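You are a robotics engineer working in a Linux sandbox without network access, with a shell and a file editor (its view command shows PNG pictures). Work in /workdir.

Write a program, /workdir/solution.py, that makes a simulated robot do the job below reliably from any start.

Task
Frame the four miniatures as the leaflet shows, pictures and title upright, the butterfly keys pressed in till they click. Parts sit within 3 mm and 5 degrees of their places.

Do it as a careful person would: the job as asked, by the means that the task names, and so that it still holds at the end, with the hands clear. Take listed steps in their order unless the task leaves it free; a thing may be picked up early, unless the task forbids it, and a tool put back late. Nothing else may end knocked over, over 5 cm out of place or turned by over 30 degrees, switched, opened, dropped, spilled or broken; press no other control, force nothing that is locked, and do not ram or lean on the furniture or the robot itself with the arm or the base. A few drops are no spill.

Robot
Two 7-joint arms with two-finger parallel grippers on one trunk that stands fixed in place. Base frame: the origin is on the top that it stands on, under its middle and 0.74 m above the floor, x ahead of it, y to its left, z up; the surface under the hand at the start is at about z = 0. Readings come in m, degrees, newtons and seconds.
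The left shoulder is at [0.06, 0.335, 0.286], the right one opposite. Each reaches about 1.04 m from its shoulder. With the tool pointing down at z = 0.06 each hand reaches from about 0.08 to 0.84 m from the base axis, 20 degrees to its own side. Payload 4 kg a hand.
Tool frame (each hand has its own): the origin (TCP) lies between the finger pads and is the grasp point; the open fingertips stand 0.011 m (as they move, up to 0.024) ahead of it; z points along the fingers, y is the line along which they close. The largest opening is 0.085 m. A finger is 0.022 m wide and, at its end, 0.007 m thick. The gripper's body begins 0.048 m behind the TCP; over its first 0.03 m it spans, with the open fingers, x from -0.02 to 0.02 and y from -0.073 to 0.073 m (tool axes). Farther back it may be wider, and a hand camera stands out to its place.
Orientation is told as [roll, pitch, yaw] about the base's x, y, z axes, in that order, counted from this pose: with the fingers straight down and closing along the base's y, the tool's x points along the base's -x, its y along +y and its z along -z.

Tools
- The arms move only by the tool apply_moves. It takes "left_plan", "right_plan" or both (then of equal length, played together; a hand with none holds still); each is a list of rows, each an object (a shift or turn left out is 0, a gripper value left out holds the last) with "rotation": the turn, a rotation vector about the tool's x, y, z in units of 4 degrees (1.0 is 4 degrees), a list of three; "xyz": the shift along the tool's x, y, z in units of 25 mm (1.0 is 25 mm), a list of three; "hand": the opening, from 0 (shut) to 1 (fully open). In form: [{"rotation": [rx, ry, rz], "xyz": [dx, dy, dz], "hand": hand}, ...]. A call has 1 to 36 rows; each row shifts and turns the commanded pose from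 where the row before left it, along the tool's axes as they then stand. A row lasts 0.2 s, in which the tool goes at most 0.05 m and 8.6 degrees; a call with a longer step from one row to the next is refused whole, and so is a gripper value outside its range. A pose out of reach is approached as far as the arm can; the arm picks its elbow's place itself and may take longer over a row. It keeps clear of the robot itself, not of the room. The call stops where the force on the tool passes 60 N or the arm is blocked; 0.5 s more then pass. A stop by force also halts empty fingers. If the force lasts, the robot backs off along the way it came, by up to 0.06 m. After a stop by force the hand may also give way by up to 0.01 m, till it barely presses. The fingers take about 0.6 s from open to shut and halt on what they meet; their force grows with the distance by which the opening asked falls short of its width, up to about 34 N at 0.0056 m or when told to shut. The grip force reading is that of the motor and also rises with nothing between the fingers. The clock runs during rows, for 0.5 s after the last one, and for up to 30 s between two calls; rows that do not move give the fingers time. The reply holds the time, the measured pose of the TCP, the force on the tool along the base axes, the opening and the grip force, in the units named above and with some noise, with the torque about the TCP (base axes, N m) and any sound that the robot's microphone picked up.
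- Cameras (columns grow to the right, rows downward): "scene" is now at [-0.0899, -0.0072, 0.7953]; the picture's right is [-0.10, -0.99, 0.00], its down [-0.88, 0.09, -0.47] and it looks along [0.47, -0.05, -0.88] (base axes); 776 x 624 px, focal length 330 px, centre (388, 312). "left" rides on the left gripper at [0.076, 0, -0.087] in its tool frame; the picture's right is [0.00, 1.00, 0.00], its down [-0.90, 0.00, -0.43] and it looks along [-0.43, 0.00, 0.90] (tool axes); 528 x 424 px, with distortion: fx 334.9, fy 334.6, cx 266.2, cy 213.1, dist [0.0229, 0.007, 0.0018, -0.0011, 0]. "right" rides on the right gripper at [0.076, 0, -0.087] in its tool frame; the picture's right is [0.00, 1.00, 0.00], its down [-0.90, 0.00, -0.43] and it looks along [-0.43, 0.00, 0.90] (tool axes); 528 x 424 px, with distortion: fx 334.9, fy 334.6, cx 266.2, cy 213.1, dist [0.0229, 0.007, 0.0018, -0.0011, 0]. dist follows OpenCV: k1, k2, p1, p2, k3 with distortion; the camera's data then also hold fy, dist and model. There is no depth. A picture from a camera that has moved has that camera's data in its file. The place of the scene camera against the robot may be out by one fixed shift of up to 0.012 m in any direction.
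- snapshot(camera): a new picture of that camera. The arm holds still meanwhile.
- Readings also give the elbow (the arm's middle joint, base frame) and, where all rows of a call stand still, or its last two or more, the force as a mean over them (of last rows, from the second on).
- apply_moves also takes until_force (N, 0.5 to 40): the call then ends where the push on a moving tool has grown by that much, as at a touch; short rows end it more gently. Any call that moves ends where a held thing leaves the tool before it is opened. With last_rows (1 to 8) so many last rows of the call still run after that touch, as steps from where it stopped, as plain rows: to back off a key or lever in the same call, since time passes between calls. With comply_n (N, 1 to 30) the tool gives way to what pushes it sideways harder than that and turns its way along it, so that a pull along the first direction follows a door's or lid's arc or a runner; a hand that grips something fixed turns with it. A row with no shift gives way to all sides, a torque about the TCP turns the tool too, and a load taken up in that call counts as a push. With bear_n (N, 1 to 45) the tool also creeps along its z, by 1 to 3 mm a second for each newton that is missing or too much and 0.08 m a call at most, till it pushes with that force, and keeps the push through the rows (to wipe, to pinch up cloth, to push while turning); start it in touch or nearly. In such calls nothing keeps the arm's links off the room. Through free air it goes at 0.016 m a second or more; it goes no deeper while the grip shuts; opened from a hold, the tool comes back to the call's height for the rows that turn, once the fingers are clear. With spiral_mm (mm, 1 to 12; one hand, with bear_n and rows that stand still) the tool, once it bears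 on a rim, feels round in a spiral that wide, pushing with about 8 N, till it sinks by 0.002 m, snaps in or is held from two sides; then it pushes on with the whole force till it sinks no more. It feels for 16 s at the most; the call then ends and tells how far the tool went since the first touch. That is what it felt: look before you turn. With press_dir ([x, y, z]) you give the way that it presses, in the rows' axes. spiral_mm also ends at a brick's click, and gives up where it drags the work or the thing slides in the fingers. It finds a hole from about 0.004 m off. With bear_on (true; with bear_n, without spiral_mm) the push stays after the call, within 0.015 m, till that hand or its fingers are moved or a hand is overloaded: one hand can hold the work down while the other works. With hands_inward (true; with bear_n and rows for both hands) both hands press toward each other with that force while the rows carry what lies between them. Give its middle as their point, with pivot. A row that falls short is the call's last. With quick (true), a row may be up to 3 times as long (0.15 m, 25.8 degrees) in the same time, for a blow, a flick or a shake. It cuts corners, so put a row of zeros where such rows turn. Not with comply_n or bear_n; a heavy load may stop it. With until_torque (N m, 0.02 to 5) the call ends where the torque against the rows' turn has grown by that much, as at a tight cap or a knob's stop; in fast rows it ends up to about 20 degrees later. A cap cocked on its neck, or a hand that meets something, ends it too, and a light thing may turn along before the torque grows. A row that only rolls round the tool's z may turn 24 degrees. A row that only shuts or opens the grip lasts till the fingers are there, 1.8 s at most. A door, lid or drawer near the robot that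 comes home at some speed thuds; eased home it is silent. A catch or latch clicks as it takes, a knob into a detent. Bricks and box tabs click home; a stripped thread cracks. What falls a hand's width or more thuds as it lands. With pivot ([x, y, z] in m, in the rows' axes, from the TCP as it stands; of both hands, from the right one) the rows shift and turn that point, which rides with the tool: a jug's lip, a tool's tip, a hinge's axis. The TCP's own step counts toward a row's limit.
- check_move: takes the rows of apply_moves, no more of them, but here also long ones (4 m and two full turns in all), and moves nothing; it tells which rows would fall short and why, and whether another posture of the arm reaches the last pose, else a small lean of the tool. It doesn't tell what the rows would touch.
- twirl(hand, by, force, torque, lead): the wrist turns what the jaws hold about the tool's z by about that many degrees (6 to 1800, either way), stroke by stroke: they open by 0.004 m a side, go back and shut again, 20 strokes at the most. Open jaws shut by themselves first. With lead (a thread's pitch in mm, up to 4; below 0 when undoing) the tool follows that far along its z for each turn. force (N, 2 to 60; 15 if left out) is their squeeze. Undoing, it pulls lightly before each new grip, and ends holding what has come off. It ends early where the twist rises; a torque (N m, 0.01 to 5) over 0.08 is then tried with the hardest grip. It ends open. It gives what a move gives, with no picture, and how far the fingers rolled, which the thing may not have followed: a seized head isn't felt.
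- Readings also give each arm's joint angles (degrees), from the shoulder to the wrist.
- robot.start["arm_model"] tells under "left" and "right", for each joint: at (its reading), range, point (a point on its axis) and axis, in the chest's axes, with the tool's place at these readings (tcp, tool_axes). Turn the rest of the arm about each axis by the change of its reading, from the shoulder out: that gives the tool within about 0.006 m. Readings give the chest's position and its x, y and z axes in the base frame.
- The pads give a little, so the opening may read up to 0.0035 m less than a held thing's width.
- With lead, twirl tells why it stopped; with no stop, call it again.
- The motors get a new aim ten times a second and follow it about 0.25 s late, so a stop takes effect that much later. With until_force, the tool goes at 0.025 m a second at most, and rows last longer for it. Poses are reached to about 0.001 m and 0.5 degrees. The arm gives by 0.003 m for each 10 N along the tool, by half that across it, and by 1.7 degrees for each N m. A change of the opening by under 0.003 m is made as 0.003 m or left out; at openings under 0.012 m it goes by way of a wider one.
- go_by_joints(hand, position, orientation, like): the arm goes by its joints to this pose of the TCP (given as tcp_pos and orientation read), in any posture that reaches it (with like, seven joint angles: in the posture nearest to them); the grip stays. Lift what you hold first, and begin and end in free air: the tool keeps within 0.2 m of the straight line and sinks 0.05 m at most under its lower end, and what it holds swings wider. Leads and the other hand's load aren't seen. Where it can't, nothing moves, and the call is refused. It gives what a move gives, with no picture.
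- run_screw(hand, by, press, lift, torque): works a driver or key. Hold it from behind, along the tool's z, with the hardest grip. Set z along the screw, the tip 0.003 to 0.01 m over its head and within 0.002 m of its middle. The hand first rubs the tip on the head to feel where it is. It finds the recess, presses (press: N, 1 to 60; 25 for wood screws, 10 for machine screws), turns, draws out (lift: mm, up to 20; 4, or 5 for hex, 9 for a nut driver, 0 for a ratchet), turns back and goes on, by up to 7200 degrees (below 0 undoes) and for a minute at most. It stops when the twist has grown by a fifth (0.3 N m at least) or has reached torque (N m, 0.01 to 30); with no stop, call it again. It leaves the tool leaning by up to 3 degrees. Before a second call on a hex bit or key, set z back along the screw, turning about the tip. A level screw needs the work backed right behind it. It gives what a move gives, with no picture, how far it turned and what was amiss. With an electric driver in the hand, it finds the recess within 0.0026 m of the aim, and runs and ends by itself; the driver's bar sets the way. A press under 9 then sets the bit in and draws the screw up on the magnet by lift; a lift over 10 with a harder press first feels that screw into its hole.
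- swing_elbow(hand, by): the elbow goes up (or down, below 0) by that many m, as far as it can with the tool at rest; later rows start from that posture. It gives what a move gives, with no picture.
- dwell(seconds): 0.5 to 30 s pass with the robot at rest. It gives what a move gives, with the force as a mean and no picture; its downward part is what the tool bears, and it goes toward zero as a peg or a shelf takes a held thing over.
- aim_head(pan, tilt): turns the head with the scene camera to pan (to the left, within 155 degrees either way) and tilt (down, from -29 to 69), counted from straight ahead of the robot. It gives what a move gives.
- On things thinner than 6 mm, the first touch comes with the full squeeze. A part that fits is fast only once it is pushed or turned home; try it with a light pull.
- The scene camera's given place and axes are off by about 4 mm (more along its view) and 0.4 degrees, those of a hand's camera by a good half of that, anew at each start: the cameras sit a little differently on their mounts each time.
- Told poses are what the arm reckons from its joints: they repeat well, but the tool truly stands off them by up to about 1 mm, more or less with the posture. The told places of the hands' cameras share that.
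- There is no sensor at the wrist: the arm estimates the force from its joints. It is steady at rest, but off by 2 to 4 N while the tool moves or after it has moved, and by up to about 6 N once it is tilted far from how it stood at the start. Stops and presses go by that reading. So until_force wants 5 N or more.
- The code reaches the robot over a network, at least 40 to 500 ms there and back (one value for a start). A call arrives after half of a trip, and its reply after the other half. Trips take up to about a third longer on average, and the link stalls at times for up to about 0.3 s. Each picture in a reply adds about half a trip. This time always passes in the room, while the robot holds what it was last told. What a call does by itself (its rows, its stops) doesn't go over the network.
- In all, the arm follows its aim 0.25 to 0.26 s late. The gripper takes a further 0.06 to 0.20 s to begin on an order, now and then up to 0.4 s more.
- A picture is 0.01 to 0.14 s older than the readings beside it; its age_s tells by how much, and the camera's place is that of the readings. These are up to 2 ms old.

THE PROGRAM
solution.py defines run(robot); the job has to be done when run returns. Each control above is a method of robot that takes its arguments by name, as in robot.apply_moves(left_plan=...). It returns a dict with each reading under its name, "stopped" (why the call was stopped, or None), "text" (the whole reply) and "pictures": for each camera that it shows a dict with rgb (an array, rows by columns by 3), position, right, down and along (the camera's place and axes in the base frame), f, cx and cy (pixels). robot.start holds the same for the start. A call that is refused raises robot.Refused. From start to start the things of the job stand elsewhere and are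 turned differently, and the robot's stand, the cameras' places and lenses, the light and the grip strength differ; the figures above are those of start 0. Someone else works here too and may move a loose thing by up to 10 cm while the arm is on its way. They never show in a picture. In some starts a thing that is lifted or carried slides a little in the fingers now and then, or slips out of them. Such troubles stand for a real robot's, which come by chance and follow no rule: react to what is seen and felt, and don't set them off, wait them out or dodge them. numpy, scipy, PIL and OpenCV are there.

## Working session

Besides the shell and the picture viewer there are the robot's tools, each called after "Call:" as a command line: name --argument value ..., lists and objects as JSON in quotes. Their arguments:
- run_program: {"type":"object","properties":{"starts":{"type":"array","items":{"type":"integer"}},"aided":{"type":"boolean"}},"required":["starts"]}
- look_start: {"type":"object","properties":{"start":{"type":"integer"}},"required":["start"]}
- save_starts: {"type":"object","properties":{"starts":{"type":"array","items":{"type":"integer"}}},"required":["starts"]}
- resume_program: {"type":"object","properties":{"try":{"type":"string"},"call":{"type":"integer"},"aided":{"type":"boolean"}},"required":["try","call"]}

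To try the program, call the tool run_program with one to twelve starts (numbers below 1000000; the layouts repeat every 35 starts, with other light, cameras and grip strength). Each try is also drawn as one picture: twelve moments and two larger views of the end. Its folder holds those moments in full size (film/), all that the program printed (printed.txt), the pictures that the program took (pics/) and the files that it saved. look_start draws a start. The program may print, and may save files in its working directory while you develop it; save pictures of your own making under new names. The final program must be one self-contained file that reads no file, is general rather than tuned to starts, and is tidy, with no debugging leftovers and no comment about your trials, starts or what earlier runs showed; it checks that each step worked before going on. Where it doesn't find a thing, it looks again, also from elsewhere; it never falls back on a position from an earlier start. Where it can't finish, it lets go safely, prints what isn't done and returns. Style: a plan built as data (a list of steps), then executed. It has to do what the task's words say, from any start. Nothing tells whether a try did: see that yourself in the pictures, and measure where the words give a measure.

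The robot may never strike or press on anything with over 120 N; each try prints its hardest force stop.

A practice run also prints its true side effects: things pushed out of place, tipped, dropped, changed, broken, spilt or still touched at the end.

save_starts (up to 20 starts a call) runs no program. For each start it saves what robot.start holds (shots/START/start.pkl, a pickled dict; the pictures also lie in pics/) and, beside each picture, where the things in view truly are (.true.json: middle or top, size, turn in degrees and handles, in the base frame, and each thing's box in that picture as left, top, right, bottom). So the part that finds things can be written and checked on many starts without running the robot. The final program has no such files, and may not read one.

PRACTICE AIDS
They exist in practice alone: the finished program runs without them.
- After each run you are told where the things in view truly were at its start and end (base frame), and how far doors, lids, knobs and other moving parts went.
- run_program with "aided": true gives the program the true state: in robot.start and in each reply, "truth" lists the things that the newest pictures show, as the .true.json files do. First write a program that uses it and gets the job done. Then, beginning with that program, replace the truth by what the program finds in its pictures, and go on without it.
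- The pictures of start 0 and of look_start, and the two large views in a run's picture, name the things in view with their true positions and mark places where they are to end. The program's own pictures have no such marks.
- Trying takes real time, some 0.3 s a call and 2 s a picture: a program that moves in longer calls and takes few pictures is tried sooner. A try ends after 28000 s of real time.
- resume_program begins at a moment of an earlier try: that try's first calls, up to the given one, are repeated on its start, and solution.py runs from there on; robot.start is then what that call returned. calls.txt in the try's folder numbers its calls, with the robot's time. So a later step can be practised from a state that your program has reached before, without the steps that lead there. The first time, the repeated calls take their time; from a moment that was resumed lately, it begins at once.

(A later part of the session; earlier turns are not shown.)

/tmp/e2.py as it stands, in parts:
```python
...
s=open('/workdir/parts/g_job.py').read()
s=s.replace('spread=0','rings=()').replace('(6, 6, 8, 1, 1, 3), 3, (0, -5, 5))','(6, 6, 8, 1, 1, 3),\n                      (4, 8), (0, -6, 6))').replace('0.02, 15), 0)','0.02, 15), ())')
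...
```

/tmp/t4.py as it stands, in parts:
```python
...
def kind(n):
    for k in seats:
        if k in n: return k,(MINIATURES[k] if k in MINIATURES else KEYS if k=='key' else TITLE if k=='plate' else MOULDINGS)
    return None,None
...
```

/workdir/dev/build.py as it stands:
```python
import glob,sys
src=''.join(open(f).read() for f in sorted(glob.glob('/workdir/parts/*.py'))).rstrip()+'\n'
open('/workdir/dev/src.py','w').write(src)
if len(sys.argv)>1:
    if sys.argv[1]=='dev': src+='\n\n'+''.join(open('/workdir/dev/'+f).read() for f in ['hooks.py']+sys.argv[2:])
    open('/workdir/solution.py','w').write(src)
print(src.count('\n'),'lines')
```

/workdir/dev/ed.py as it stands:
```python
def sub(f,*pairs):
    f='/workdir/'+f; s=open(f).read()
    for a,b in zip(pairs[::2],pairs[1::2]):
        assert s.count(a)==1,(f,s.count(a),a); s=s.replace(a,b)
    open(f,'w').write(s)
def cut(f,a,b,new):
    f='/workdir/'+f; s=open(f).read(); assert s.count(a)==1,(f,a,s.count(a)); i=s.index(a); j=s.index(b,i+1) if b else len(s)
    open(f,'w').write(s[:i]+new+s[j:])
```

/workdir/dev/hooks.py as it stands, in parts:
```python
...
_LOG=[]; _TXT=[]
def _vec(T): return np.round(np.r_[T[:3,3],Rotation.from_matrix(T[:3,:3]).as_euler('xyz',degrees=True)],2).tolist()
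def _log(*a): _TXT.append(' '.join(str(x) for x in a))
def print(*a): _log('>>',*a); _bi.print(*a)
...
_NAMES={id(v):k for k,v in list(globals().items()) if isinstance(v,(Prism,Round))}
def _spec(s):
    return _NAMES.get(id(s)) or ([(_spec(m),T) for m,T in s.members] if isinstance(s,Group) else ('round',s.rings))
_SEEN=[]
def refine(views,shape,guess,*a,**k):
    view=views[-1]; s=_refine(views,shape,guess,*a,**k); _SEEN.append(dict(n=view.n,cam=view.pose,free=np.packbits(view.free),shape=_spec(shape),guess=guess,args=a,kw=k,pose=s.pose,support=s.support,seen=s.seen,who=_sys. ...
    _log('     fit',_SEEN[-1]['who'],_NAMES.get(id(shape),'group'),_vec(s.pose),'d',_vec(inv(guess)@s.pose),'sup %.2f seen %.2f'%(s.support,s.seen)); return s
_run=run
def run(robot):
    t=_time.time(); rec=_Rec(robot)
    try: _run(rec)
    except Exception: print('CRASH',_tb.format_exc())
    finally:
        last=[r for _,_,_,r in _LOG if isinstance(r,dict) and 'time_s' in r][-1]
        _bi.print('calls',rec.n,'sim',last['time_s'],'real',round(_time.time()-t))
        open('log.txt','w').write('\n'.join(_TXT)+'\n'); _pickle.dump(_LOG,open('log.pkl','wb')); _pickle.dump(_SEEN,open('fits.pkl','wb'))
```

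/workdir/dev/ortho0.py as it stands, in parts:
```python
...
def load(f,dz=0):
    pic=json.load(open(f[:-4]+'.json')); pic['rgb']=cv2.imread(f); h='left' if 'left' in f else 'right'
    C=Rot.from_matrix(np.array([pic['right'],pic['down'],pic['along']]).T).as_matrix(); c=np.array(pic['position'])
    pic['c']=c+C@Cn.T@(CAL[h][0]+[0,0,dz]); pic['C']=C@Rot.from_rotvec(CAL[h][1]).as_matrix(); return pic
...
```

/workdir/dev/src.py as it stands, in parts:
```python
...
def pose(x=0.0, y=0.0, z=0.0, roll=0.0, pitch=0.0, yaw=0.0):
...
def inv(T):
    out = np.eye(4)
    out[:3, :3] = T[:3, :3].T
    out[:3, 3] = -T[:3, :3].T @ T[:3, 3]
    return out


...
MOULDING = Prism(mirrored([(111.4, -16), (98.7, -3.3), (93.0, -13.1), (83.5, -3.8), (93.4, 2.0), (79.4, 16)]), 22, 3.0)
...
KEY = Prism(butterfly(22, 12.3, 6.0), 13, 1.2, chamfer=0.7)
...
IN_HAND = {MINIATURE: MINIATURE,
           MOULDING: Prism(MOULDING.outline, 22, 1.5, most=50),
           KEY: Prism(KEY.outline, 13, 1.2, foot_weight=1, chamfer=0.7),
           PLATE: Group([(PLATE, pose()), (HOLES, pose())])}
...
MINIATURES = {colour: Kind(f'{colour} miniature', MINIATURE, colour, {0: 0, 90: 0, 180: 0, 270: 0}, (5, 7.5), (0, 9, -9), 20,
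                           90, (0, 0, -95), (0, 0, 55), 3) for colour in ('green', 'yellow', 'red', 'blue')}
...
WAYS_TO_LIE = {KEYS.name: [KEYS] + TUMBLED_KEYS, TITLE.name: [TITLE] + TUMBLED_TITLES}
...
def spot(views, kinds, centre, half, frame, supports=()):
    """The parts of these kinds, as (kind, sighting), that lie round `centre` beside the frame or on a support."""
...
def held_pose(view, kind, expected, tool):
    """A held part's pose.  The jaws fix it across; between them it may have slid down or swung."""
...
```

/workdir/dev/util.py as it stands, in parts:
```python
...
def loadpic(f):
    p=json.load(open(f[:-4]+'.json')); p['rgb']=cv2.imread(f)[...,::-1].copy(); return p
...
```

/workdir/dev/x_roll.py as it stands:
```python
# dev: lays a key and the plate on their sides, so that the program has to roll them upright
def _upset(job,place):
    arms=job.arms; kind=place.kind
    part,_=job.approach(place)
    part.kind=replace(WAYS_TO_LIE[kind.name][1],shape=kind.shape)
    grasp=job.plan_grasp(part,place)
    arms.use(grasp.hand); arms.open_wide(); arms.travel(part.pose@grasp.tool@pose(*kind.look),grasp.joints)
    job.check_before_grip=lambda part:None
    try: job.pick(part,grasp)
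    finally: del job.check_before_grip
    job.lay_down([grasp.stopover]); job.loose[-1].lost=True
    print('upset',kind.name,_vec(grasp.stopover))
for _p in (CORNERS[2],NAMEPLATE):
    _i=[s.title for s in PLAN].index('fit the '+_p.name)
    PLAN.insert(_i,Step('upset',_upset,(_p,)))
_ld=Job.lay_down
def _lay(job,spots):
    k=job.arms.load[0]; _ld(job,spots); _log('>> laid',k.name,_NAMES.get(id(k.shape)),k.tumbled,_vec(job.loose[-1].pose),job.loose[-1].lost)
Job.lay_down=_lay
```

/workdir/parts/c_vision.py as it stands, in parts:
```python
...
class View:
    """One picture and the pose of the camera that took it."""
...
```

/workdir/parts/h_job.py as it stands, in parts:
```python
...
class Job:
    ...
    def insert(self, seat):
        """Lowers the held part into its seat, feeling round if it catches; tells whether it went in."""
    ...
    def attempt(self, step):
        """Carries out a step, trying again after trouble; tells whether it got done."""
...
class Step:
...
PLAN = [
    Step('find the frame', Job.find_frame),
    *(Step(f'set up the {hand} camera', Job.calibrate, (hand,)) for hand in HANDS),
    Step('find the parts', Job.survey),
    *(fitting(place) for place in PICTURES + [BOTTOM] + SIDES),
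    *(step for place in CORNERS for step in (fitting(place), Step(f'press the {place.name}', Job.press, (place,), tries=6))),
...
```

Call:
run_program --starts '[11,13,14,15,16,17,18,19]' --aided true

```text
start 11: the program ran to its end; ended at 298 s after 108 calls; force stops 0; side effects: fr side0 is still touched; picture: runs/013_start11/film.png
truly, at the start (base frame, m): green miniature painting middle [0.194, -0.092, 0.006], turned 174.0 degrees; yellow miniature painting middle [0.501, -0.469, 0.006], turned 79.0 degrees; red miniature painting middle [0.408, -0.569, 0.006], turned 149.0 degrees; blue miniature painting middle [0.479, -0.031, 0.006], turned -161.0 degrees; pinned moulding middle [0.191, -0.674, 0.016], turned -176.0 degrees; moulding middle [0.223, 0.037, 0.011], turned 177.0 degrees; moulding middle [0.21, -0.45, 0.011], turned -180.0 degrees; moulding middle [0.132, 0.147, 0.011], turned 25.0 degrees; title plate middle [0.466, -0.682, 0.005], turned 165.0 degrees; butterfly key middle [0.317, -0.114, 0.007], turned -16.0 degrees; butterfly key middle [0.404, 0.082, 0.007], turned 57.0 degrees; butterfly key middle [0.162, -0.018, 0.007], turned 5.0 degrees; butterfly key middle [0.359, -0.049, 0.007], turned 166.0 degrees; leaflet middle [0.657, -0.243, 0.133], turned -89.0 degrees; sketchbook middle [0.355, -0.825, 0.009], turned -95.0 degrees; masking tape roll middle [0.675, -0.84, 0.012], turned -90.0 degrees
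truly, at the end (base frame, m): green miniature painting middle [0.38, -0.235, 0.021], turned -90.0 degrees; yellow miniature painting middle [0.381, -0.307, 0.021], turned -90.0 degrees; red miniature painting middle [0.309, -0.235, 0.021], turned -90.0 degrees; blue miniature painting middle [0.309, -0.307, 0.021], turned -90.0 degrees; pinned moulding middle [0.299, -0.286, 0.078], turned -90.0 degrees; moulding middle [0.223, 0.037, 0.011], turned 177.0 degrees; moulding middle [0.21, -0.45, 0.011], turned -180.0 degrees; moulding middle [0.132, 0.147, 0.011], turned 25.0 degrees; butterfly key middle [0.317, -0.114, 0.007], turned -16.0 degrees; butterfly key middle [0.404, 0.082, 0.007], turned 57.0 degrees; butterfly key middle [0.162, -0.018, 0.007], turned 5.0 degrees; butterfly key middle [0.359, -0.049, 0.007], turned 166.0 degrees; frame back middle [0.345, -0.27, 0.015], turned -90.0 degrees; leaflet middle [0.657, -0.243, 0.133], turned -89.0 degrees
CRASH Traceback (most recent call last):
  File "solution.py", line 1643, in run
    try: _run(rec)
         ~~~~^^^^^
  File "solution.py", line 1598, in run
    left = list(itertools.dropwhile(job.attempt, PLAN))
  File "solution.py", line 1551, in attempt
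    step.action(self, *step.arguments)
    ~~~~~~~~~~~^^^^^^^^^^^^^^^^^^^^^^^
  File "solution.py", line 1487, in fit
    seat = self.measure(place) @ turn
           ~~~~~~~~~~~~^^^^^^^
  File "solution.py", line 1425, in measure
    part = held_pose(view, kind, arms.tool @ inv(held), arms.tool)
  File "solution.py", line 1063, in held_pose
    best = max((refine([view], shape, guess @ start, (along, across, down, 0.1, swing, twist), (1.5,))
                for start, (along, down, swing) in starts), key=likelihood)
  File "solution.py", line 1063, in <genexpr>
    best = max((refine([view], shape, guess @ start, (along, across, down, 0.1, swing, twist), (1.5,))
                ~~~~~~^^^^^^^^^^^^^^^^^^^^^^^^^^^^^^^^^^^^^^^^^^^^^^^^^^^^^^^^^^^^^^^^^^^^^^^^^^^^^^^^
  File "solution.py", line 1638, in refine
    view=views[-1]; s=_refine(views,shape,guess,*a,**k); _SEEN.append(dict(n=view.n,cam=view.pose,free=np.packbits(view.free),shape=_spec(shape),guess=guess,args=a,kw=k,pose=s.pose,support=s.support,seen=s.seen,who=_sys._getframe(1).f_code.co_name,ns=[v.n for v in views],cams=[v.pose for v in views]))
                                                                                                                                    ~~~~~^^^^^^^
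  File "solution.py", line 1635, in _spec
    return _NAMES.get(id(s)) or ([(_spec(m),T) for m,T in s.members] if isinstance(s,Group) else ('round',s.rings))
                                   ~~~~~^^^
  File "solution.py", line 1635, in _spec
    return _NAMES.get(id(s)) or ([(_spec(m),T) for m,T in s.members] if isinstance(s,Group) else ('round',s.rings))
                                                                                                          ^^^^^^^
AttributeError: 'Prism' object has no attribute 'rings'

calls 108 sim 297.3 real 392

start 13: the program ran to its end; ended at 256 s after 105 calls; force stops 0; side effects: fr side0 is still touched; picture: runs/013_start13/film.png
truly, at the start (base frame, m): green miniature painting middle [0.32, -0.075, 0.006], turned -87.0 degrees; yellow miniature painting middle [0.234, -0.437, 0.006], turned 78.0 degrees; red miniature painting middle [0.499, -0.46, 0.006], turned 138.0 degrees; blue miniature painting middle [0.499, -0.089, 0.006], turned -8.0 degrees; pinned moulding middle [0.179, -0.663, 0.016], turned -166.0 degrees; moulding middle [0.401, 0.055, 0.011], turned 11.0 degrees; moulding middle [0.193, -0.52, 0.011], turned 174.0 degrees; moulding middle [0.441, 0.16, 0.011], turned -5.0 degrees; title plate middle [0.464, -0.583, 0.005], turned -114.0 degrees; butterfly key middle [0.155, -0.154, 0.007], turned -146.0 degrees; butterfly key middle [0.155, -0.062, 0.007], turned -145.0 degrees; butterfly key middle [0.561, -0.018, 0.007], turned 8.0 degrees; butterfly key middle [0.137, -0.009, 0.007], turned 105.0 degrees; sketchbook middle [0.355, -0.825, 0.009], turned -95.0 degrees; frame back middle [0.345, -0.27, 0.015], turned -90.0 degrees; leaflet middle [0.666, -0.311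, 0.133], turned -89.0 degrees
truly, at the end (base frame, m): green miniature painting middle [0.381, -0.233, 0.021], turned -90.0 degrees; yellow miniature painting middle [0.381, -0.305, 0.021], turned -90.0 degrees; red miniature painting middle [0.308, -0.234, 0.021], turned -90.0 degrees; blue miniature painting middle [0.308, -0.306, 0.021], turned -90.0 degrees; pinned moulding middle [0.298, -0.286, 0.078], turned -90.0 degrees; moulding middle [0.401, 0.055, 0.011], turned 11.0 degrees; moulding middle [0.193, -0.52, 0.011], turned 174.0 degrees; moulding middle [0.441, 0.16, 0.011], turned -5.0 degrees; title plate middle [0.464, -0.583, 0.005], turned -114.0 degrees; butterfly key middle [0.155, -0.154, 0.007], turned -146.0 degrees; butterfly key middle [0.155, -0.062, 0.007], turned -145.0 degrees; butterfly key middle [0.561, -0.018, 0.007], turned 8.0 degrees; butterfly key middle [0.137, -0.009, 0.007], turned 105.0 degrees; frame back middle [0.345, -0.27, 0.015], turned -90.0 degrees; leaflet middle [0.666, -0.311, 0.133], turned -89.0 degrees
CRASH Traceback (most recent call last):
  File "solution.py", line 1643, in run
    try: _run(rec)
         ~~~~^^^^^
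  File "solution.py", line 1598, in run
    left = list(itertools.dropwhile(job.attempt, PLAN))
  File "solution.py", line 1551, in attempt
    step.action(self, *step.arguments)
    ~~~~~~~~~~~^^^^^^^^^^^^^^^^^^^^^^^
  File "solution.py", line 1487, in fit
    seat = self.measure(place) @ turn
           ~~~~~~~~~~~~^^^^^^^
  File "solution.py", line 1425, in measure
    part = held_pose(view, kind, arms.tool @ inv(held), arms.tool)
  File "solution.py", line 1063, in held_pose
    best = max((refine([view], shape, guess @ start, (along, across, down, 0.1, swing, twist), (1.5,))
                for start, (along, down, swing) in starts), key=likelihood)
  File "solution.py", line 1063, in <genexpr>
    best = max((refine([view], shape, guess @ start, (along, across, down, 0.1, swing, twist), (1.5,))
                ~~~~~~^^^^^^^^^^^^^^^^^^^^^^^^^^^^^^^^^^^^^^^^^^^^^^^^^^^^^^^^^^^^^^^^^^^^^^^^^^^^^^^^
  File "solution.py", line 1638, in refine
    view=views[-1]; s=_refine(views,shape,guess,*a,**k); _SEEN.append(dict(n=view.n,cam=view.pose,free=np.packbits(view.free),shape=_spec(shape),guess=guess,args=a,kw=k,pose=s.pose,support=s.support,seen=s.seen,who=_sys._getframe(1).f_code.co_name,ns=[v.n for v in views],cams=[v.pose for v in views]))
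                                                                                                                                    ~~~~~^^^^^^^
  File "solution.py", line 1635, in _spec
    return _NAMES.get(id(s)) or ([(_spec(m),T) for m,T in s.members] if isinstance(s,Group) else ('round',s.rings))
                                   ~~~~~^^^
  File "solution.py", line 1635, in _spec
    return _NAMES.get(id(s)) or ([(_spec(m),T) for m,T in s.members] if isinstance(s,Group) else ('round',s.rings))
                                                                                                          ^^^^^^^
AttributeError: 'Prism' object has no attribute 'rings'

calls 105 sim 255.9 real 348

start 14: the program ran to its end; ended at 245 s after 103 calls; force stops 0; side effects: fr side0 is still touched; picture: runs/013_start14/film.png
truly, at the start (base frame, m): green miniature painting middle [0.141, 0.095, 0.006], turned -99.0 degrees; yellow miniature painting middle [0.48, -0.276, 0.006], turned -133.0 degrees; red miniature painting middle [0.288, -0.312, 0.006], turned 162.0 degrees; blue miniature painting middle [0.503, 0.104, 0.006], turned -140.0 degrees; pinned moulding middle [0.327, -0.494, 0.016], turned 7.0 degrees; moulding middle [0.411, 0.186, 0.011], turned 4.0 degrees; moulding middle [0.298, -0.387, 0.011], turned -5.0 degrees; moulding middle [0.246, 0.349, 0.011], turned 160.0 degrees; title plate middle [0.594, -0.38, 0.005], turned 146.0 degrees; butterfly key middle [0.521, -0.175, 0.007], turned 155.0 degrees; butterfly key middle [0.195, -0.032, 0.007], turned -78.0 degrees; butterfly key middle [0.258, -0.224, 0.007], turned 156.0 degrees; butterfly key middle [0.217, 0.186, 0.007], turned -94.0 degrees; leaflet middle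 [0.669, -0.07, 0.133], turned -90.0 degrees; frame back middle [0.345, -0.07, 0.015], turned -90.0 degrees
truly, at the end (base frame, m): green miniature painting middle [0.381, -0.034, 0.021], turned -90.0 degrees; yellow miniature painting middle [0.38, -0.106, 0.021], turned -90.0 degrees; red miniature painting middle [0.309, -0.034, 0.021], turned -90.0 degrees; blue miniature painting middle [0.309, -0.106, 0.021], turned -90.0 degrees; pinned moulding middle [0.299, -0.055, 0.078], turned -90.0 degrees; moulding middle [0.411, 0.186, 0.011], turned 4.0 degrees; moulding middle [0.298, -0.387, 0.011], turned -5.0 degrees; moulding middle [0.246, 0.349, 0.011], turned 160.0 degrees; title plate middle [0.594, -0.38, 0.005], turned 146.0 degrees; butterfly key middle [0.195, -0.032, 0.007], turned -78.0 degrees; butterfly key middle [0.258, -0.224, 0.007], turned 156.0 degrees; butterfly key middle [0.217, 0.186, 0.007], turned -94.0 degrees; frame back middle [0.345, -0.07, 0.015], turned -90.0 degrees; leaflet middle [0.669, -0.07, 0.133], turned -90.0 degrees; shut pencil case middle [0.365, 0.485, 0.017], turned -82.0 degrees
CRASH Traceback (most recent call last):
  File "solution.py", line 1643, in run
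    try: _run(rec)
         ~~~~^^^^^
  File "solution.py", line 1598, in run
    left = list(itertools.dropwhile(job.attempt, PLAN))
  File "solution.py", line 1551, in attempt
    step.action(self, *step.arguments)
    ~~~~~~~~~~~^^^^^^^^^^^^^^^^^^^^^^^
  File "solution.py", line 1487, in fit
    seat = self.measure(place) @ turn
           ~~~~~~~~~~~~^^^^^^^
  File "solution.py", line 1425, in measure
    part = held_pose(view, kind, arms.tool @ inv(held), arms.tool)
  File "solution.py", line 1063, in held_pose
    best = max((refine([view], shape, guess @ start, (along, across, down, 0.1, swing, twist), (1.5,))
                for start, (along, down, swing) in starts), key=likelihood)
  File "solution.py", line 1063, in <genexpr>
    best = max((refine([view], shape, guess @ start, (along, across, down, 0.1, swing, twist), (1.5,))
                ~~~~~~^^^^^^^^^^^^^^^^^^^^^^^^^^^^^^^^^^^^^^^^^^^^^^^^^^^^^^^^^^^^^^^^^^^^^^^^^^^^^^^^
  File "solution.py", line 1638, in refine
    view=views[-1]; s=_refine(views,shape,guess,*a,**k); _SEEN.append(dict(n=view.n,cam=view.pose,free=np.packbits(view.free),shape=_spec(shape),guess=guess,args=a,kw=k,pose=s.pose,support=s.support,seen=s.seen,who=_sys._getframe(1).f_code.co_name,ns=[v.n for v in views],cams=[v.pose for v in views]))
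                                                                                                                                    ~~~~~^^^^^^^
  File "solution.py", line 1635, in _spec
    return _NAMES.get(id(s)) or ([(_spec(m),T) for m,T in s.members] if isinstance(s,Group) else ('round',s.rings))
                                   ~~~~~^^^
  File "solution.py", line 1635, in _spec
    return _NAMES.get(id(s)) or ([(_spec(m),T) for m,T in s.members] if isinstance(s,Group) else ('round',s.rings))
                                                                                                          ^^^^^^^
AttributeError: 'Prism' object has no attribute 'rings'

calls 103 sim 244.7 real 319

start 15: the program ran to its end; ended at 245 s after 104 calls; force stops 0; side effects: fr side0 is still touched; picture: runs/013_start15/film.png
truly, at the start (base frame, m): green miniature painting middle [0.174, 0.042, 0.006], turned 54.0 degrees; yellow miniature painting middle [0.449, -0.073, 0.006], turned 31.0 degrees; red miniature painting middle [0.345, -0.084, 0.006], turned 87.0 degrees; blue miniature painting middle [0.506, 0.306, 0.006], turned 52.0 degrees; pinned moulding middle [0.352, -0.293, 0.016], turned 0.0 degrees; moulding middle [0.381, 0.421, 0.011], turned -3.0 degrees; moulding middle [0.306, -0.189, 0.011], turned -10.0 degrees; moulding middle [0.288, 0.556, 0.011], turned -22.0 degrees; title plate middle [0.566, -0.187, 0.005], turned -59.0 degrees; butterfly key middle [0.185, 0.329, 0.007], turned -84.0 degrees; butterfly key middle [0.165, 0.151, 0.007], turned 124.0 degrees; butterfly key middle [0.492, 0.017, 0.007], turned -81.0 degrees; butterfly key middle [0.344, 0.352, 0.007], turned -80.0 degrees; frame back middle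 [0.345, 0.13, 0.015], turned -90.0 degrees; shut pencil case middle [0.365, 0.685, 0.017], turned -82.0 degrees; leaflet middle [0.667, 0.125, 0.133], turned -92.0 degrees
truly, at the end (base frame, m): green miniature painting middle [0.382, 0.166, 0.021], turned -90.0 degrees; yellow miniature painting middle [0.381, 0.094, 0.021], turned -90.0 degrees; red miniature painting middle [0.309, 0.166, 0.021], turned -90.0 degrees; blue miniature painting middle [0.309, 0.094, 0.021], turned -90.0 degrees; pinned moulding middle [0.299, 0.146, 0.079], turned -90.0 degrees; moulding middle [0.381, 0.421, 0.011], turned -3.0 degrees; moulding middle [0.306, -0.189, 0.011], turned -10.0 degrees; moulding middle [0.288, 0.556, 0.011], turned -22.0 degrees; title plate middle [0.566, -0.187, 0.005], turned -59.0 degrees; butterfly key middle [0.185, 0.329, 0.007], turned -84.0 degrees; butterfly key middle [0.165, 0.151, 0.007], turned 124.0 degrees; butterfly key middle [0.492, 0.017, 0.007], turned -81.0 degrees; butterfly key middle [0.344, 0.352, 0.007], turned -80.0 degrees; frame back middle [0.345, 0.13, 0.015], turned -90.0 degrees; leaflet middle [0.667, 0.125, 0.133], turned -92.0 degrees; sketchbook middle [0.355, -0.765, 0.009], turned -85.0 degrees
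CRASH Traceback (most recent call last):
  File "solution.py", line 1643, in run
    try: _run(rec)
         ~~~~^^^^^
  File "solution.py", line 1598, in run
    left = list(itertools.dropwhile(job.attempt, PLAN))
  File "solution.py", line 1551, in attempt
    step.action(self, *step.arguments)
    ~~~~~~~~~~~^^^^^^^^^^^^^^^^^^^^^^^
  File "solution.py", line 1487, in fit
    seat = self.measure(place) @ turn
           ~~~~~~~~~~~~^^^^^^^
  File "solution.py", line 1425, in measure
    part = held_pose(view, kind, arms.tool @ inv(held), arms.tool)
  File "solution.py", line 1063, in held_pose
    best = max((refine([view], shape, guess @ start, (along, across, down, 0.1, swing, twist), (1.5,))
                for start, (along, down, swing) in starts), key=likelihood)
  File "solution.py", line 1063, in <genexpr>
    best = max((refine([view], shape, guess @ start, (along, across, down, 0.1, swing, twist), (1.5,))
                ~~~~~~^^^^^^^^^^^^^^^^^^^^^^^^^^^^^^^^^^^^^^^^^^^^^^^^^^^^^^^^^^^^^^^^^^^^^^^^^^^^^^^^
  File "solution.py", line 1638, in refine
    view=views[-1]; s=_refine(views,shape,guess,*a,**k); _SEEN.append(dict(n=view.n,cam=view.pose,free=np.packbits(view.free),shape=_spec(shape),guess=guess,args=a,kw=k,pose=s.pose,support=s.support,seen=s.seen,who=_sys._getframe(1).f_code.co_name,ns=[v.n for v in views],cams=[v.pose for v in views]))
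                                                                                                                                    ~~~~~^^^^^^^
  File "solution.py", line 1635, in _spec
    return _NAMES.get(id(s)) or ([(_spec(m),T) for m,T in s.members] if isinstance(s,Group) else ('round',s.rings))
                                   ~~~~~^^^
  File "solution.py", line 1635, in _spec
    return _NAMES.get(id(s)) or ([(_spec(m),T) for m,T in s.members] if isinstance(s,Group) else ('round',s.rings))
                                                                                                          ^^^^^^^
AttributeError: 'Prism' object has no attribute 'rings'

calls 104 sim 244.9 real 322

start 16: the program ran to its end; ended at 273 s after 117 calls; force stops 0; side effects: fr side0 is still touched; picture: runs/013_start16/film.png
truly, at the start (base frame, m): green miniature painting middle [0.241, 0.394, 0.006], turned -7.0 degrees; yellow miniature painting middle [0.52, 0.3, 0.006], turned -161.0 degrees; red miniature painting middle [0.506, 0.082, 0.006], turned 2.0 degrees; blue miniature painting middle [0.449, 0.517, 0.006], turned 158.0 degrees; pinned moulding middle [0.4, -0.184, 0.016], turned 1.0 degrees; moulding middle [0.078, 0.494, 0.011], turned -172.0 degrees; moulding middle [0.198, -0.059, 0.011], turned 139.0 degrees; moulding middle [0.444, 0.645, 0.011], turned -14.0 degrees; title plate middle [0.534, -0.084, 0.005], turned -77.0 degrees; butterfly key middle [0.513, 0.379, 0.007], turned 75.0 degrees; butterfly key middle [0.122, 0.179, 0.007], turned 161.0 degrees; butterfly key middle [0.147, 0.119, 0.007], turned -138.0 degrees; butterfly key middle [0.351, 0.458, 0.007], turned 44.0 degrees; frame back middle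 [0.345, 0.23, 0.015], turned -90.0 degrees; leaflet middle [0.669, 0.23, 0.133], turned -90.0 degrees; sketchbook middle [0.355, -0.325, 0.009], turned -95.0 degrees
truly, at the end (base frame, m): green miniature painting middle [0.381, 0.267, 0.021], turned -90.0 degrees; yellow miniature painting middle [0.381, 0.195, 0.021], turned -90.0 degrees; red miniature painting middle [0.31, 0.267, 0.021], turned -90.0 degrees; blue miniature painting middle [0.309, 0.194, 0.021], turned -90.0 degrees; pinned moulding middle [0.299, 0.215, 0.078], turned -90.0 degrees; moulding middle [0.078, 0.494, 0.011], turned -172.0 degrees; moulding middle [0.198, -0.059, 0.011], turned 139.0 degrees; moulding middle [0.444, 0.645, 0.011], turned -14.0 degrees; title plate middle [0.534, -0.084, 0.005], turned -77.0 degrees; butterfly key middle [0.122, 0.179, 0.007], turned 161.0 degrees; butterfly key middle [0.147, 0.119, 0.007], turned -138.0 degrees; butterfly key middle [0.351, 0.458, 0.007], turned 44.0 degrees; frame back middle [0.345, 0.231, 0.015], turned -90.0 degrees; leaflet middle [0.669, 0.23, 0.133], turned -90.0 degrees; shut pencil case middle [0.365, 0.785, 0.017], turned -82.0 degrees
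fit the blue miniature: the blue miniature is no longer where it was
CRASH Traceback (most recent call last):
  File "solution.py", line 1643, in run
    try: _run(rec)
         ~~~~^^^^^
  File "solution.py", line 1598, in run
    left = list(itertools.dropwhile(job.attempt, PLAN))
  File "solution.py", line 1551, in attempt
    step.action(self, *step.arguments)
    ~~~~~~~~~~~^^^^^^^^^^^^^^^^^^^^^^^
  File "solution.py", line 1487, in fit
    seat = self.measure(place) @ turn
           ~~~~~~~~~~~~^^^^^^^
  File "solution.py", line 1425, in measure
    part = held_pose(view, kind, arms.tool @ inv(held), arms.tool)
  File "solution.py", line 1063, in held_pose
    best = max((refine([view], shape, guess @ start, (along, across, down, 0.1, swing, twist), (1.5,))
                for start, (along, down, swing) in starts), key=likelihood)
  File "solution.py", line 1063, in <genexpr>
    best = max((refine([view], shape, guess @ start, (along, across, down, 0.1, swing, twist), (1.5,))
                ~~~~~~^^^^^^^^^^^^^^^^^^^^^^^^^^^^^^^^^^^^^^^^^^^^^^^^^^^^^^^^^^^^^^^^^^^^^^^^^^^^^^^^
  File "solution.py", line 1638, in refine
    view=views[-1]; s=_refine(views,shape,guess,*a,**k); _SEEN.append(dict(n=view.n,cam=view.pose,free=np.packbits(view.free),shape=_spec(shape),guess=guess,args=a,kw=k,pose=s.pose,support=s.support,seen=s.seen,who=_sys._getframe(1).f_code.co_name,ns=[v.n for v in views],cams=[v.pose for v in views]))
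                                                                                                                                    ~~~~~^^^^^^^
  File "solution.py", line 1635, in _spec
    return _NAMES.get(id(s)) or ([(_spec(m),T) for m,T in s.members] if isinstance(s,Group) else ('round',s.rings))
                                   ~~~~~^^^
  File "solution.py", line 1635, in _spec
    return _NAMES.get(id(s)) or ([(_spec(m),T) for m,T in s.members] if isinstance(s,Group) else ('round',s.rings))
                                                                                                          ^^^^^^^
AttributeError: 'Prism' object has no attribute 'rings'

calls 117 sim 272.7 real 368

start 17: the program ran to its end; ended at 257 s after 105 calls; force stops 0; side effects: fr side0 is still touched; picture: runs/013_start17/film.png
truly, at the start (base frame, m): green miniature painting middle [0.126, 0.0, 0.006], turned 133.0 degrees; yellow miniature painting middle [0.296, -0.285, 0.006], turned -58.0 degrees; red miniature painting middle [0.514, -0.004, 0.006], turned -106.0 degrees; blue miniature painting middle [0.292, 0.38, 0.006], turned 18.0 degrees; pinned moulding middle [0.635, -0.445, 0.016], turned 51.0 degrees; moulding middle [0.391, 0.207, 0.011], turned 25.0 degrees; moulding middle [0.346, -0.422, 0.011], turned 22.0 degrees; moulding middle [0.335, 0.305, 0.011], turned 0.0 degrees; title plate middle [0.397, -0.289, 0.005], turned -115.0 degrees; butterfly key middle [0.322, 0.099, 0.007], turned 26.0 degrees; butterfly key middle [0.244, 0.095, 0.007], turned 133.0 degrees; butterfly key middle [0.117, 0.179, 0.007], turned -162.0 degrees; butterfly key middle [0.403, 0.111, 0.007], turned 178.0 degrees; frame back middle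 [0.345, -0.07, 0.015], turned -90.0 degrees; leaflet middle [0.671, -0.064, 0.133], turned -90.0 degrees; shut pencil case middle [0.365, 0.485, 0.017], turned -82.0 degrees
truly, at the end (base frame, m): green miniature painting middle [0.381, -0.034, 0.021], turned -90.0 degrees; yellow miniature painting middle [0.381, -0.106, 0.021], turned -90.0 degrees; red miniature painting middle [0.308, -0.034, 0.021], turned -90.0 degrees; blue miniature painting middle [0.309, -0.107, 0.021], turned -90.0 degrees; pinned moulding middle [0.299, -0.085, 0.079], turned -90.0 degrees; moulding middle [0.391, 0.207, 0.011], turned 25.0 degrees; moulding middle [0.346, -0.422, 0.011], turned 22.0 degrees; moulding middle [0.335, 0.305, 0.011], turned 0.0 degrees; title plate middle [0.397, -0.289, 0.005], turned -115.0 degrees; butterfly key middle [0.322, 0.099, 0.007], turned 26.0 degrees; butterfly key middle [0.244, 0.095, 0.007], turned 133.0 degrees; butterfly key middle [0.117, 0.179, 0.007], turned -162.0 degrees; butterfly key middle [0.403, 0.111, 0.007], turned 178.0 degrees; frame back middle [0.345, -0.07, 0.015], turned -90.0 degrees; leaflet middle [0.671, -0.064, 0.133], turned -90.0 degrees; shut pencil case middle [0.365, 0.485, 0.017], turned -82.0 degrees
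CRASH Traceback (most recent call last):
  File "solution.py", line 1643, in run
    try: _run(rec)
         ~~~~^^^^^
  File "solution.py", line 1598, in run
    left = list(itertools.dropwhile(job.attempt, PLAN))
  File "solution.py", line 1551, in attempt
    step.action(self, *step.arguments)
    ~~~~~~~~~~~^^^^^^^^^^^^^^^^^^^^^^^
  File "solution.py", line 1487, in fit
    seat = self.measure(place) @ turn
           ~~~~~~~~~~~~^^^^^^^
  File "solution.py", line 1425, in measure
    part = held_pose(view, kind, arms.tool @ inv(held), arms.tool)
  File "solution.py", line 1063, in held_pose
    best = max((refine([view], shape, guess @ start, (along, across, down, 0.1, swing, twist), (1.5,))
                for start, (along, down, swing) in starts), key=likelihood)
  File "solution.py", line 1063, in <genexpr>
    best = max((refine([view], shape, guess @ start, (along, across, down, 0.1, swing, twist), (1.5,))
                ~~~~~~^^^^^^^^^^^^^^^^^^^^^^^^^^^^^^^^^^^^^^^^^^^^^^^^^^^^^^^^^^^^^^^^^^^^^^^^^^^^^^^^
  File "solution.py", line 1638, in refine
    view=views[-1]; s=_refine(views,shape,guess,*a,**k); _SEEN.append(dict(n=view.n,cam=view.pose,free=np.packbits(view.free),shape=_spec(shape),guess=guess,args=a,kw=k,pose=s.pose,support=s.support,seen=s.seen,who=_sys._getframe(1).f_code.co_name,ns=[v.n for v in views],cams=[v.pose for v in views]))
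                                                                                                                                    ~~~~~^^^^^^^
  File "solution.py", line 1635, in _spec
    return _NAMES.get(id(s)) or ([(_spec(m),T) for m,T in s.members] if isinstance(s,Group) else ('round',s.rings))
                                   ~~~~~^^^
  File "solution.py", line 1635, in _spec
    return _NAMES.get(id(s)) or ([(_spec(m),T) for m,T in s.members] if isinstance(s,Group) else ('round',s.rings))
                                                                                                          ^^^^^^^
AttributeError: 'Prism' object has no attribute 'rings'

calls 105 sim 256.9 real 344

start 18: the program ran to its end; ended at 306 s after 119 calls; force stops 0; side effects: fr side0 is still touched; picture: runs/013_start18/film.png
truly, at the start (base frame, m): green miniature painting middle [0.574, 0.217, 0.006], turned -107.0 degrees; yellow miniature painting middle [0.513, -0.016, 0.006], turned 21.0 degrees; red miniature painting middle [0.526, -0.384, 0.006], turned -135.0 degrees; blue miniature painting middle [0.479, 0.168, 0.006], turned -87.0 degrees; pinned moulding middle [0.207, -0.444, 0.016], turned -7.0 degrees; moulding middle [0.332, 0.231, 0.011], turned 0.0 degrees; moulding middle [0.437, -0.257, 0.011], turned -157.0 degrees; moulding middle [0.295, 0.387, 0.011], turned -177.0 degrees; title plate middle [0.18, -0.154, 0.005], turned 96.0 degrees; butterfly key middle [0.317, 0.095, 0.007], turned -151.0 degrees; butterfly key middle [0.346, 0.16, 0.007], turned 36.0 degrees; butterfly key middle [0.438, 0.078, 0.007], turned -3.0 degrees; frame back middle [0.345, -0.07, 0.015], turned -90.0 degrees; leaflet middle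 [0.669, -0.07, 0.133], turned -90.0 degrees; shut pencil case middle [0.365, 0.485, 0.017], turned -82.0 degrees; brush tin middle [0.688, 0.517, 0.101], turned -90.0 degrees
truly, at the end (base frame, m): green miniature painting middle [0.381, -0.034, 0.021], turned -90.0 degrees; yellow miniature painting middle [0.381, -0.106, 0.021], turned -90.0 degrees; red miniature painting middle [0.309, -0.034, 0.021], turned -90.0 degrees; blue miniature painting middle [0.31, -0.107, 0.021], turned -90.0 degrees; pinned moulding middle [0.298, -0.055, 0.079], turned -90.0 degrees; moulding middle [0.332, 0.231, 0.011], turned 0.0 degrees; moulding middle [0.437, -0.257, 0.011], turned -157.0 degrees; moulding middle [0.295, 0.387, 0.011], turned -177.0 degrees; title plate middle [0.18, -0.154, 0.005], turned 96.0 degrees; butterfly key middle [0.317, 0.095, 0.007], turned -151.0 degrees; butterfly key middle [0.346, 0.16, 0.007], turned 36.0 degrees; butterfly key middle [0.438, 0.078, 0.007], turned -3.0 degrees; frame back middle [0.345, -0.07, 0.015], turned -90.0 degrees; leaflet middle [0.669, -0.07, 0.133], turned -90.0 degrees; shut pencil case middle [0.365, 0.485, 0.017], turned -82.0 degrees
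fit the pinned moulding: the moulding is no longer where it was
CRASH Traceback (most recent call last):
  File "solution.py", line 1643, in run
    try: _run(rec)
         ~~~~^^^^^
  File "solution.py", line 1598, in run
    left = list(itertools.dropwhile(job.attempt, PLAN))
  File "solution.py", line 1551, in attempt
    step.action(self, *step.arguments)
    ~~~~~~~~~~~^^^^^^^^^^^^^^^^^^^^^^^
  File "solution.py", line 1487, in fit
    seat = self.measure(place) @ turn
           ~~~~~~~~~~~~^^^^^^^
  File "solution.py", line 1425, in measure
    part = held_pose(view, kind, arms.tool @ inv(held), arms.tool)
  File "solution.py", line 1063, in held_pose
    best = max((refine([view], shape, guess @ start, (along, across, down, 0.1, swing, twist), (1.5,))
                for start, (along, down, swing) in starts), key=likelihood)
  File "solution.py", line 1063, in <genexpr>
    best = max((refine([view], shape, guess @ start, (along, across, down, 0.1, swing, twist), (1.5,))
                ~~~~~~^^^^^^^^^^^^^^^^^^^^^^^^^^^^^^^^^^^^^^^^^^^^^^^^^^^^^^^^^^^^^^^^^^^^^^^^^^^^^^^^
  File "solution.py", line 1638, in refine
    view=views[-1]; s=_refine(views,shape,guess,*a,**k); _SEEN.append(dict(n=view.n,cam=view.pose,free=np.packbits(view.free),shape=_spec(shape),guess=guess,args=a,kw=k,pose=s.pose,support=s.support,seen=s.seen,who=_sys._getframe(1).f_code.co_name,ns=[v.n for v in views],cams=[v.pose for v in views]))
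                                                                                                                                    ~~~~~^^^^^^^
  File "solution.py", line 1635, in _spec
    return _NAMES.get(id(s)) or ([(_spec(m),T) for m,T in s.members] if isinstance(s,Group) else ('round',s.rings))
                                   ~~~~~^^^
  File "solution.py", line 1635, in _spec
    return _NAMES.get(id(s)) or ([(_spec(m),T) for m,T in s.members] if isinstance(s,Group) else ('round',s.rings))
                                                                                                          ^^^^^^^
AttributeError: 'Prism' object has no attribute 'rings'

calls 119 sim 305.7 real 417

start 19: the program ran to its end; ended at 292 s after 136 calls; force stops 0; side effects: fr side0 is still touched; picture: runs/013_start19/film.png
truly, at the start (base frame, m): green miniature painting middle [0.378, 0.146, 0.006], turned 157.0 degrees; yellow miniature painting middle [0.198, -0.271, 0.006], turned -1.0 degrees; red miniature painting middle [0.498, -0.281, 0.006], turned -48.0 degrees; blue miniature painting middle [0.483, 0.2, 0.006], turned 102.0 degrees; pinned moulding middle [0.347, -0.345, 0.016], turned 111.0 degrees; moulding middle [0.269, 0.247, 0.011], turned 2.0 degrees; moulding middle [0.602, -0.461, 0.011], turned 103.0 degrees; moulding middle [0.338, 0.325, 0.011], turned -9.0 degrees; title plate middle [0.505, -0.044, 0.005], turned 124.0 degrees; butterfly key middle [0.211, 0.19, 0.007], turned -153.0 degrees; butterfly key middle [0.483, 0.128, 0.007], turned 28.0 degrees; butterfly key middle [0.112, 0.222, 0.007], turned -48.0 degrees; butterfly key middle [0.279, 0.13, 0.007], turned -3.0 degrees; frame back middle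 [0.345, -0.07, 0.015], turned -90.0 degrees; leaflet middle [0.669, -0.07, 0.133], turned -90.0 degrees; shut pencil case middle [0.365, 0.485, 0.017], turned -82.0 degrees
truly, at the end (base frame, m): green miniature painting middle [0.381, -0.034, 0.021], turned -90.0 degrees; yellow miniature painting middle [0.381, -0.107, 0.021], turned -90.0 degrees; red miniature painting middle [0.309, -0.035, 0.021], turned -90.0 degrees; blue miniature painting middle [0.309, -0.106, 0.021], turned -90.0 degrees; pinned moulding middle [0.299, -0.085, 0.078], turned -90.0 degrees; moulding middle [0.269, 0.247, 0.011], turned 2.0 degrees; moulding middle [0.602, -0.461, 0.011], turned 103.0 degrees; moulding middle [0.338, 0.325, 0.011], turned -9.0 degrees; butterfly key middle [0.211, 0.19, 0.007], turned -153.0 degrees; butterfly key middle [0.483, 0.128, 0.007], turned 28.0 degrees; butterfly key middle [0.112, 0.222, 0.007], turned -48.0 degrees; butterfly key middle [0.279, 0.13, 0.007], turned -3.0 degrees; frame back middle [0.345, -0.07, 0.015], turned -90.0 degrees; leaflet middle [0.669, -0.07, 0.133], turned -90.0 degrees; shut pencil case middle [0.365, 0.485, 0.017], turned -82.0 degrees
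fit the yellow miniature: the yellow miniature slipped out of the fingers
fit the blue miniature: the blue miniature slipped out of the fingers
CRASH Traceback (most recent call last):
  File "solution.py", line 1643, in run
    try: _run(rec)
         ~~~~^^^^^
  File "solution.py", line 1598, in run
    left = list(itertools.dropwhile(job.attempt, PLAN))
  File "solution.py", line 1551, in attempt
    step.action(self, *step.arguments)
    ~~~~~~~~~~~^^^^^^^^^^^^^^^^^^^^^^^
  File "solution.py", line 1487, in fit
    seat = self.measure(place) @ turn
           ~~~~~~~~~~~~^^^^^^^
  File "solution.py", line 1425, in measure
    part = held_pose(view, kind, arms.tool @ inv(held), arms.tool)
  File "solution.py", line 1063, in held_pose
    best = max((refine([view], shape, guess @ start, (along, across, down, 0.1, swing, twist), (1.5,))
                for start, (along, down, swing) in starts), key=likelihood)
  File "solution.py", line 1063, in <genexpr>
    best = max((refine([view], shape, guess @ start, (along, across, down, 0.1, swing, twist), (1.5,))
                ~~~~~~^^^^^^^^^^^^^^^^^^^^^^^^^^^^^^^^^^^^^^^^^^^^^^^^^^^^^^^^^^^^^^^^^^^^^^^^^^^^^^^^
  File "solution.py", line 1638, in refine
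    view=views[-1]; s=_refine(views,shape,guess,*a,**k); _SEEN.append(dict(n=view.n,cam=view.pose,free=np.packbits(view.free),shape=_spec(shape),guess=guess,args=a,kw=k,pose=s.pose,support=s.support,seen=s.seen,who=_sys._getframe(1).f_code.co_name,ns=[v.n for v in views],cams=[v.pose for v in views]))
                                                                                                                                    ~~~~~^^^^^^^
  File "solution.py", line 1635, in _spec
    return _NAMES.get(id(s)) or ([(_spec(m),T) for m,T in s.members] if isinstance(s,Group) else ('round',s.rings))
                                   ~~~~~^^^
  File "solution.py", line 1635, in _spec
    return _NAMES.get(id(s)) or ([(_spec(m),T) for m,T in s.members] if isinstance(s,Group) else ('round',s.rings))
                                                                                                          ^^^^^^^
AttributeError: 'Prism' object has no attribute 'rings'

calls 136 sim 291.8 real 406
```

```bash
cd /workdir; python3 - <<'E'
import sys; sys.path.insert(0,'dev')
from ed import *
sub('dev/hooks.py',
"def _spec(s):","_NAMES.update({id(IN_HAND[MOULDING]):'MOULDING',id(IN_HAND[KEY]):'KEY'})\ndef _spec(s):",
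"print('CRASH',_tb.format_exc())","_log(_tb.format_exc()); print('CRASH',repr(_sys.exc_info()[1]),[(f.lineno,f.name) for f in _tb.extract_tb(_sys.exc_info()[2])][-4:])",
"who=_sys._getframe(1).f_code.co_name","who=_who()",
"_SEEN=[]\n","_SEEN=[]\ndef _who():\n    f=_sys._getframe(2)\n    return f.f_code.co_qualname.split('.<locals>')[0].split('.')[-1]\n",
"    _log('     fit',","    if _SEEN[-1]['who']!='held_pose': _log('     fit',",
"_run=run\n","_held=held_pose\ndef held_pose(view,kind,expected,tool):\n    s=_held(view,kind,expected,tool); _log('     fit held',kind.name,_vec(s.pose),'d',_vec(inv(expected)@s.pose),'sup %.2f seen %.2f'%(s.support,s.seen)); return s\n_run=run\n")
cut('parts/h_job.py','def run(robot):',None,'''def run(robot):
    job, left = Job(robot), list(PLAN)
    try:
        while left and job.attempt(left[0]):
            left.pop(0)
    finally:
        job.attempt(Step('stand clear', Job.stand_clear))
        print('Not done: ' + '; '.join(step.title for step in left) if left else 'The miniatures are framed.')
''')
E
python3 dev/build.py dev x_roll.py; python3 - <<'E'
import sys; sys.path.insert(0,'/workdir'); sys.path.insert(0,'/workdir/dev')
import pickle,numpy as np, solution as Z, util
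rows=pickle.load(open('/tmp/held.pkl','rb')); Z._LOG.append((1,'x',{},{}))
for name,kind in(('MOULDING',Z.MOULDINGS),('PLATE',Z.TITLE),('KEY',Z.KEYS),('MINIATURE',Z.MINIATURES['red'])):
    r=[r for r in rows if r['name']==name][0]
    v=Z.View(util.loadpic(r['file']),r['cam']); Z.held_pose(v,kind,r['expected'],r['tool'])
    Z.spot([v,v],Z.WAYS_TO_LIE.get(kind.name,[kind]),r['expected'][:2,3],30,[],[(Z.BOARD,Z.pose(345,-70))])
pickle.dumps(Z._SEEN); print(len(Z._SEEN),{f['who'] for f in Z._SEEN}); print(Z._TXT[0]); print([s.title for s in Z.PLAN][16:])
E
```

```text
1677 linesTraceback (most recent call last):
  File "<stdin>", line 6, in <module>
  File "/workdir/solution.py", line 1649, in held_pose
    s=_held(view,kind,expected,tool); _log('     fit held',kind.name,_vec(s.pose),'d',_vec(inv(expected)@s.pose),'sup %.2f seen %.2f'%(s.support,s.seen)); return s
  File "/workdir/solution.py", line 1063, in held_pose
    best = max((refine([view], shape, guess @ start, (along, across, down, 0.1, swing, twist), (1.5,))
                for start, (along, down, swing) in starts), key=likelihood)
  File "/workdir/solution.py", line 1060, in likelihood
    along, _, down = carry(inv(guess), sighting.pose[:3, 3])
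                                       ^^^^^^^^^^^^^
AttributeError: 'NoneType' object has no attribute 'pose'
```

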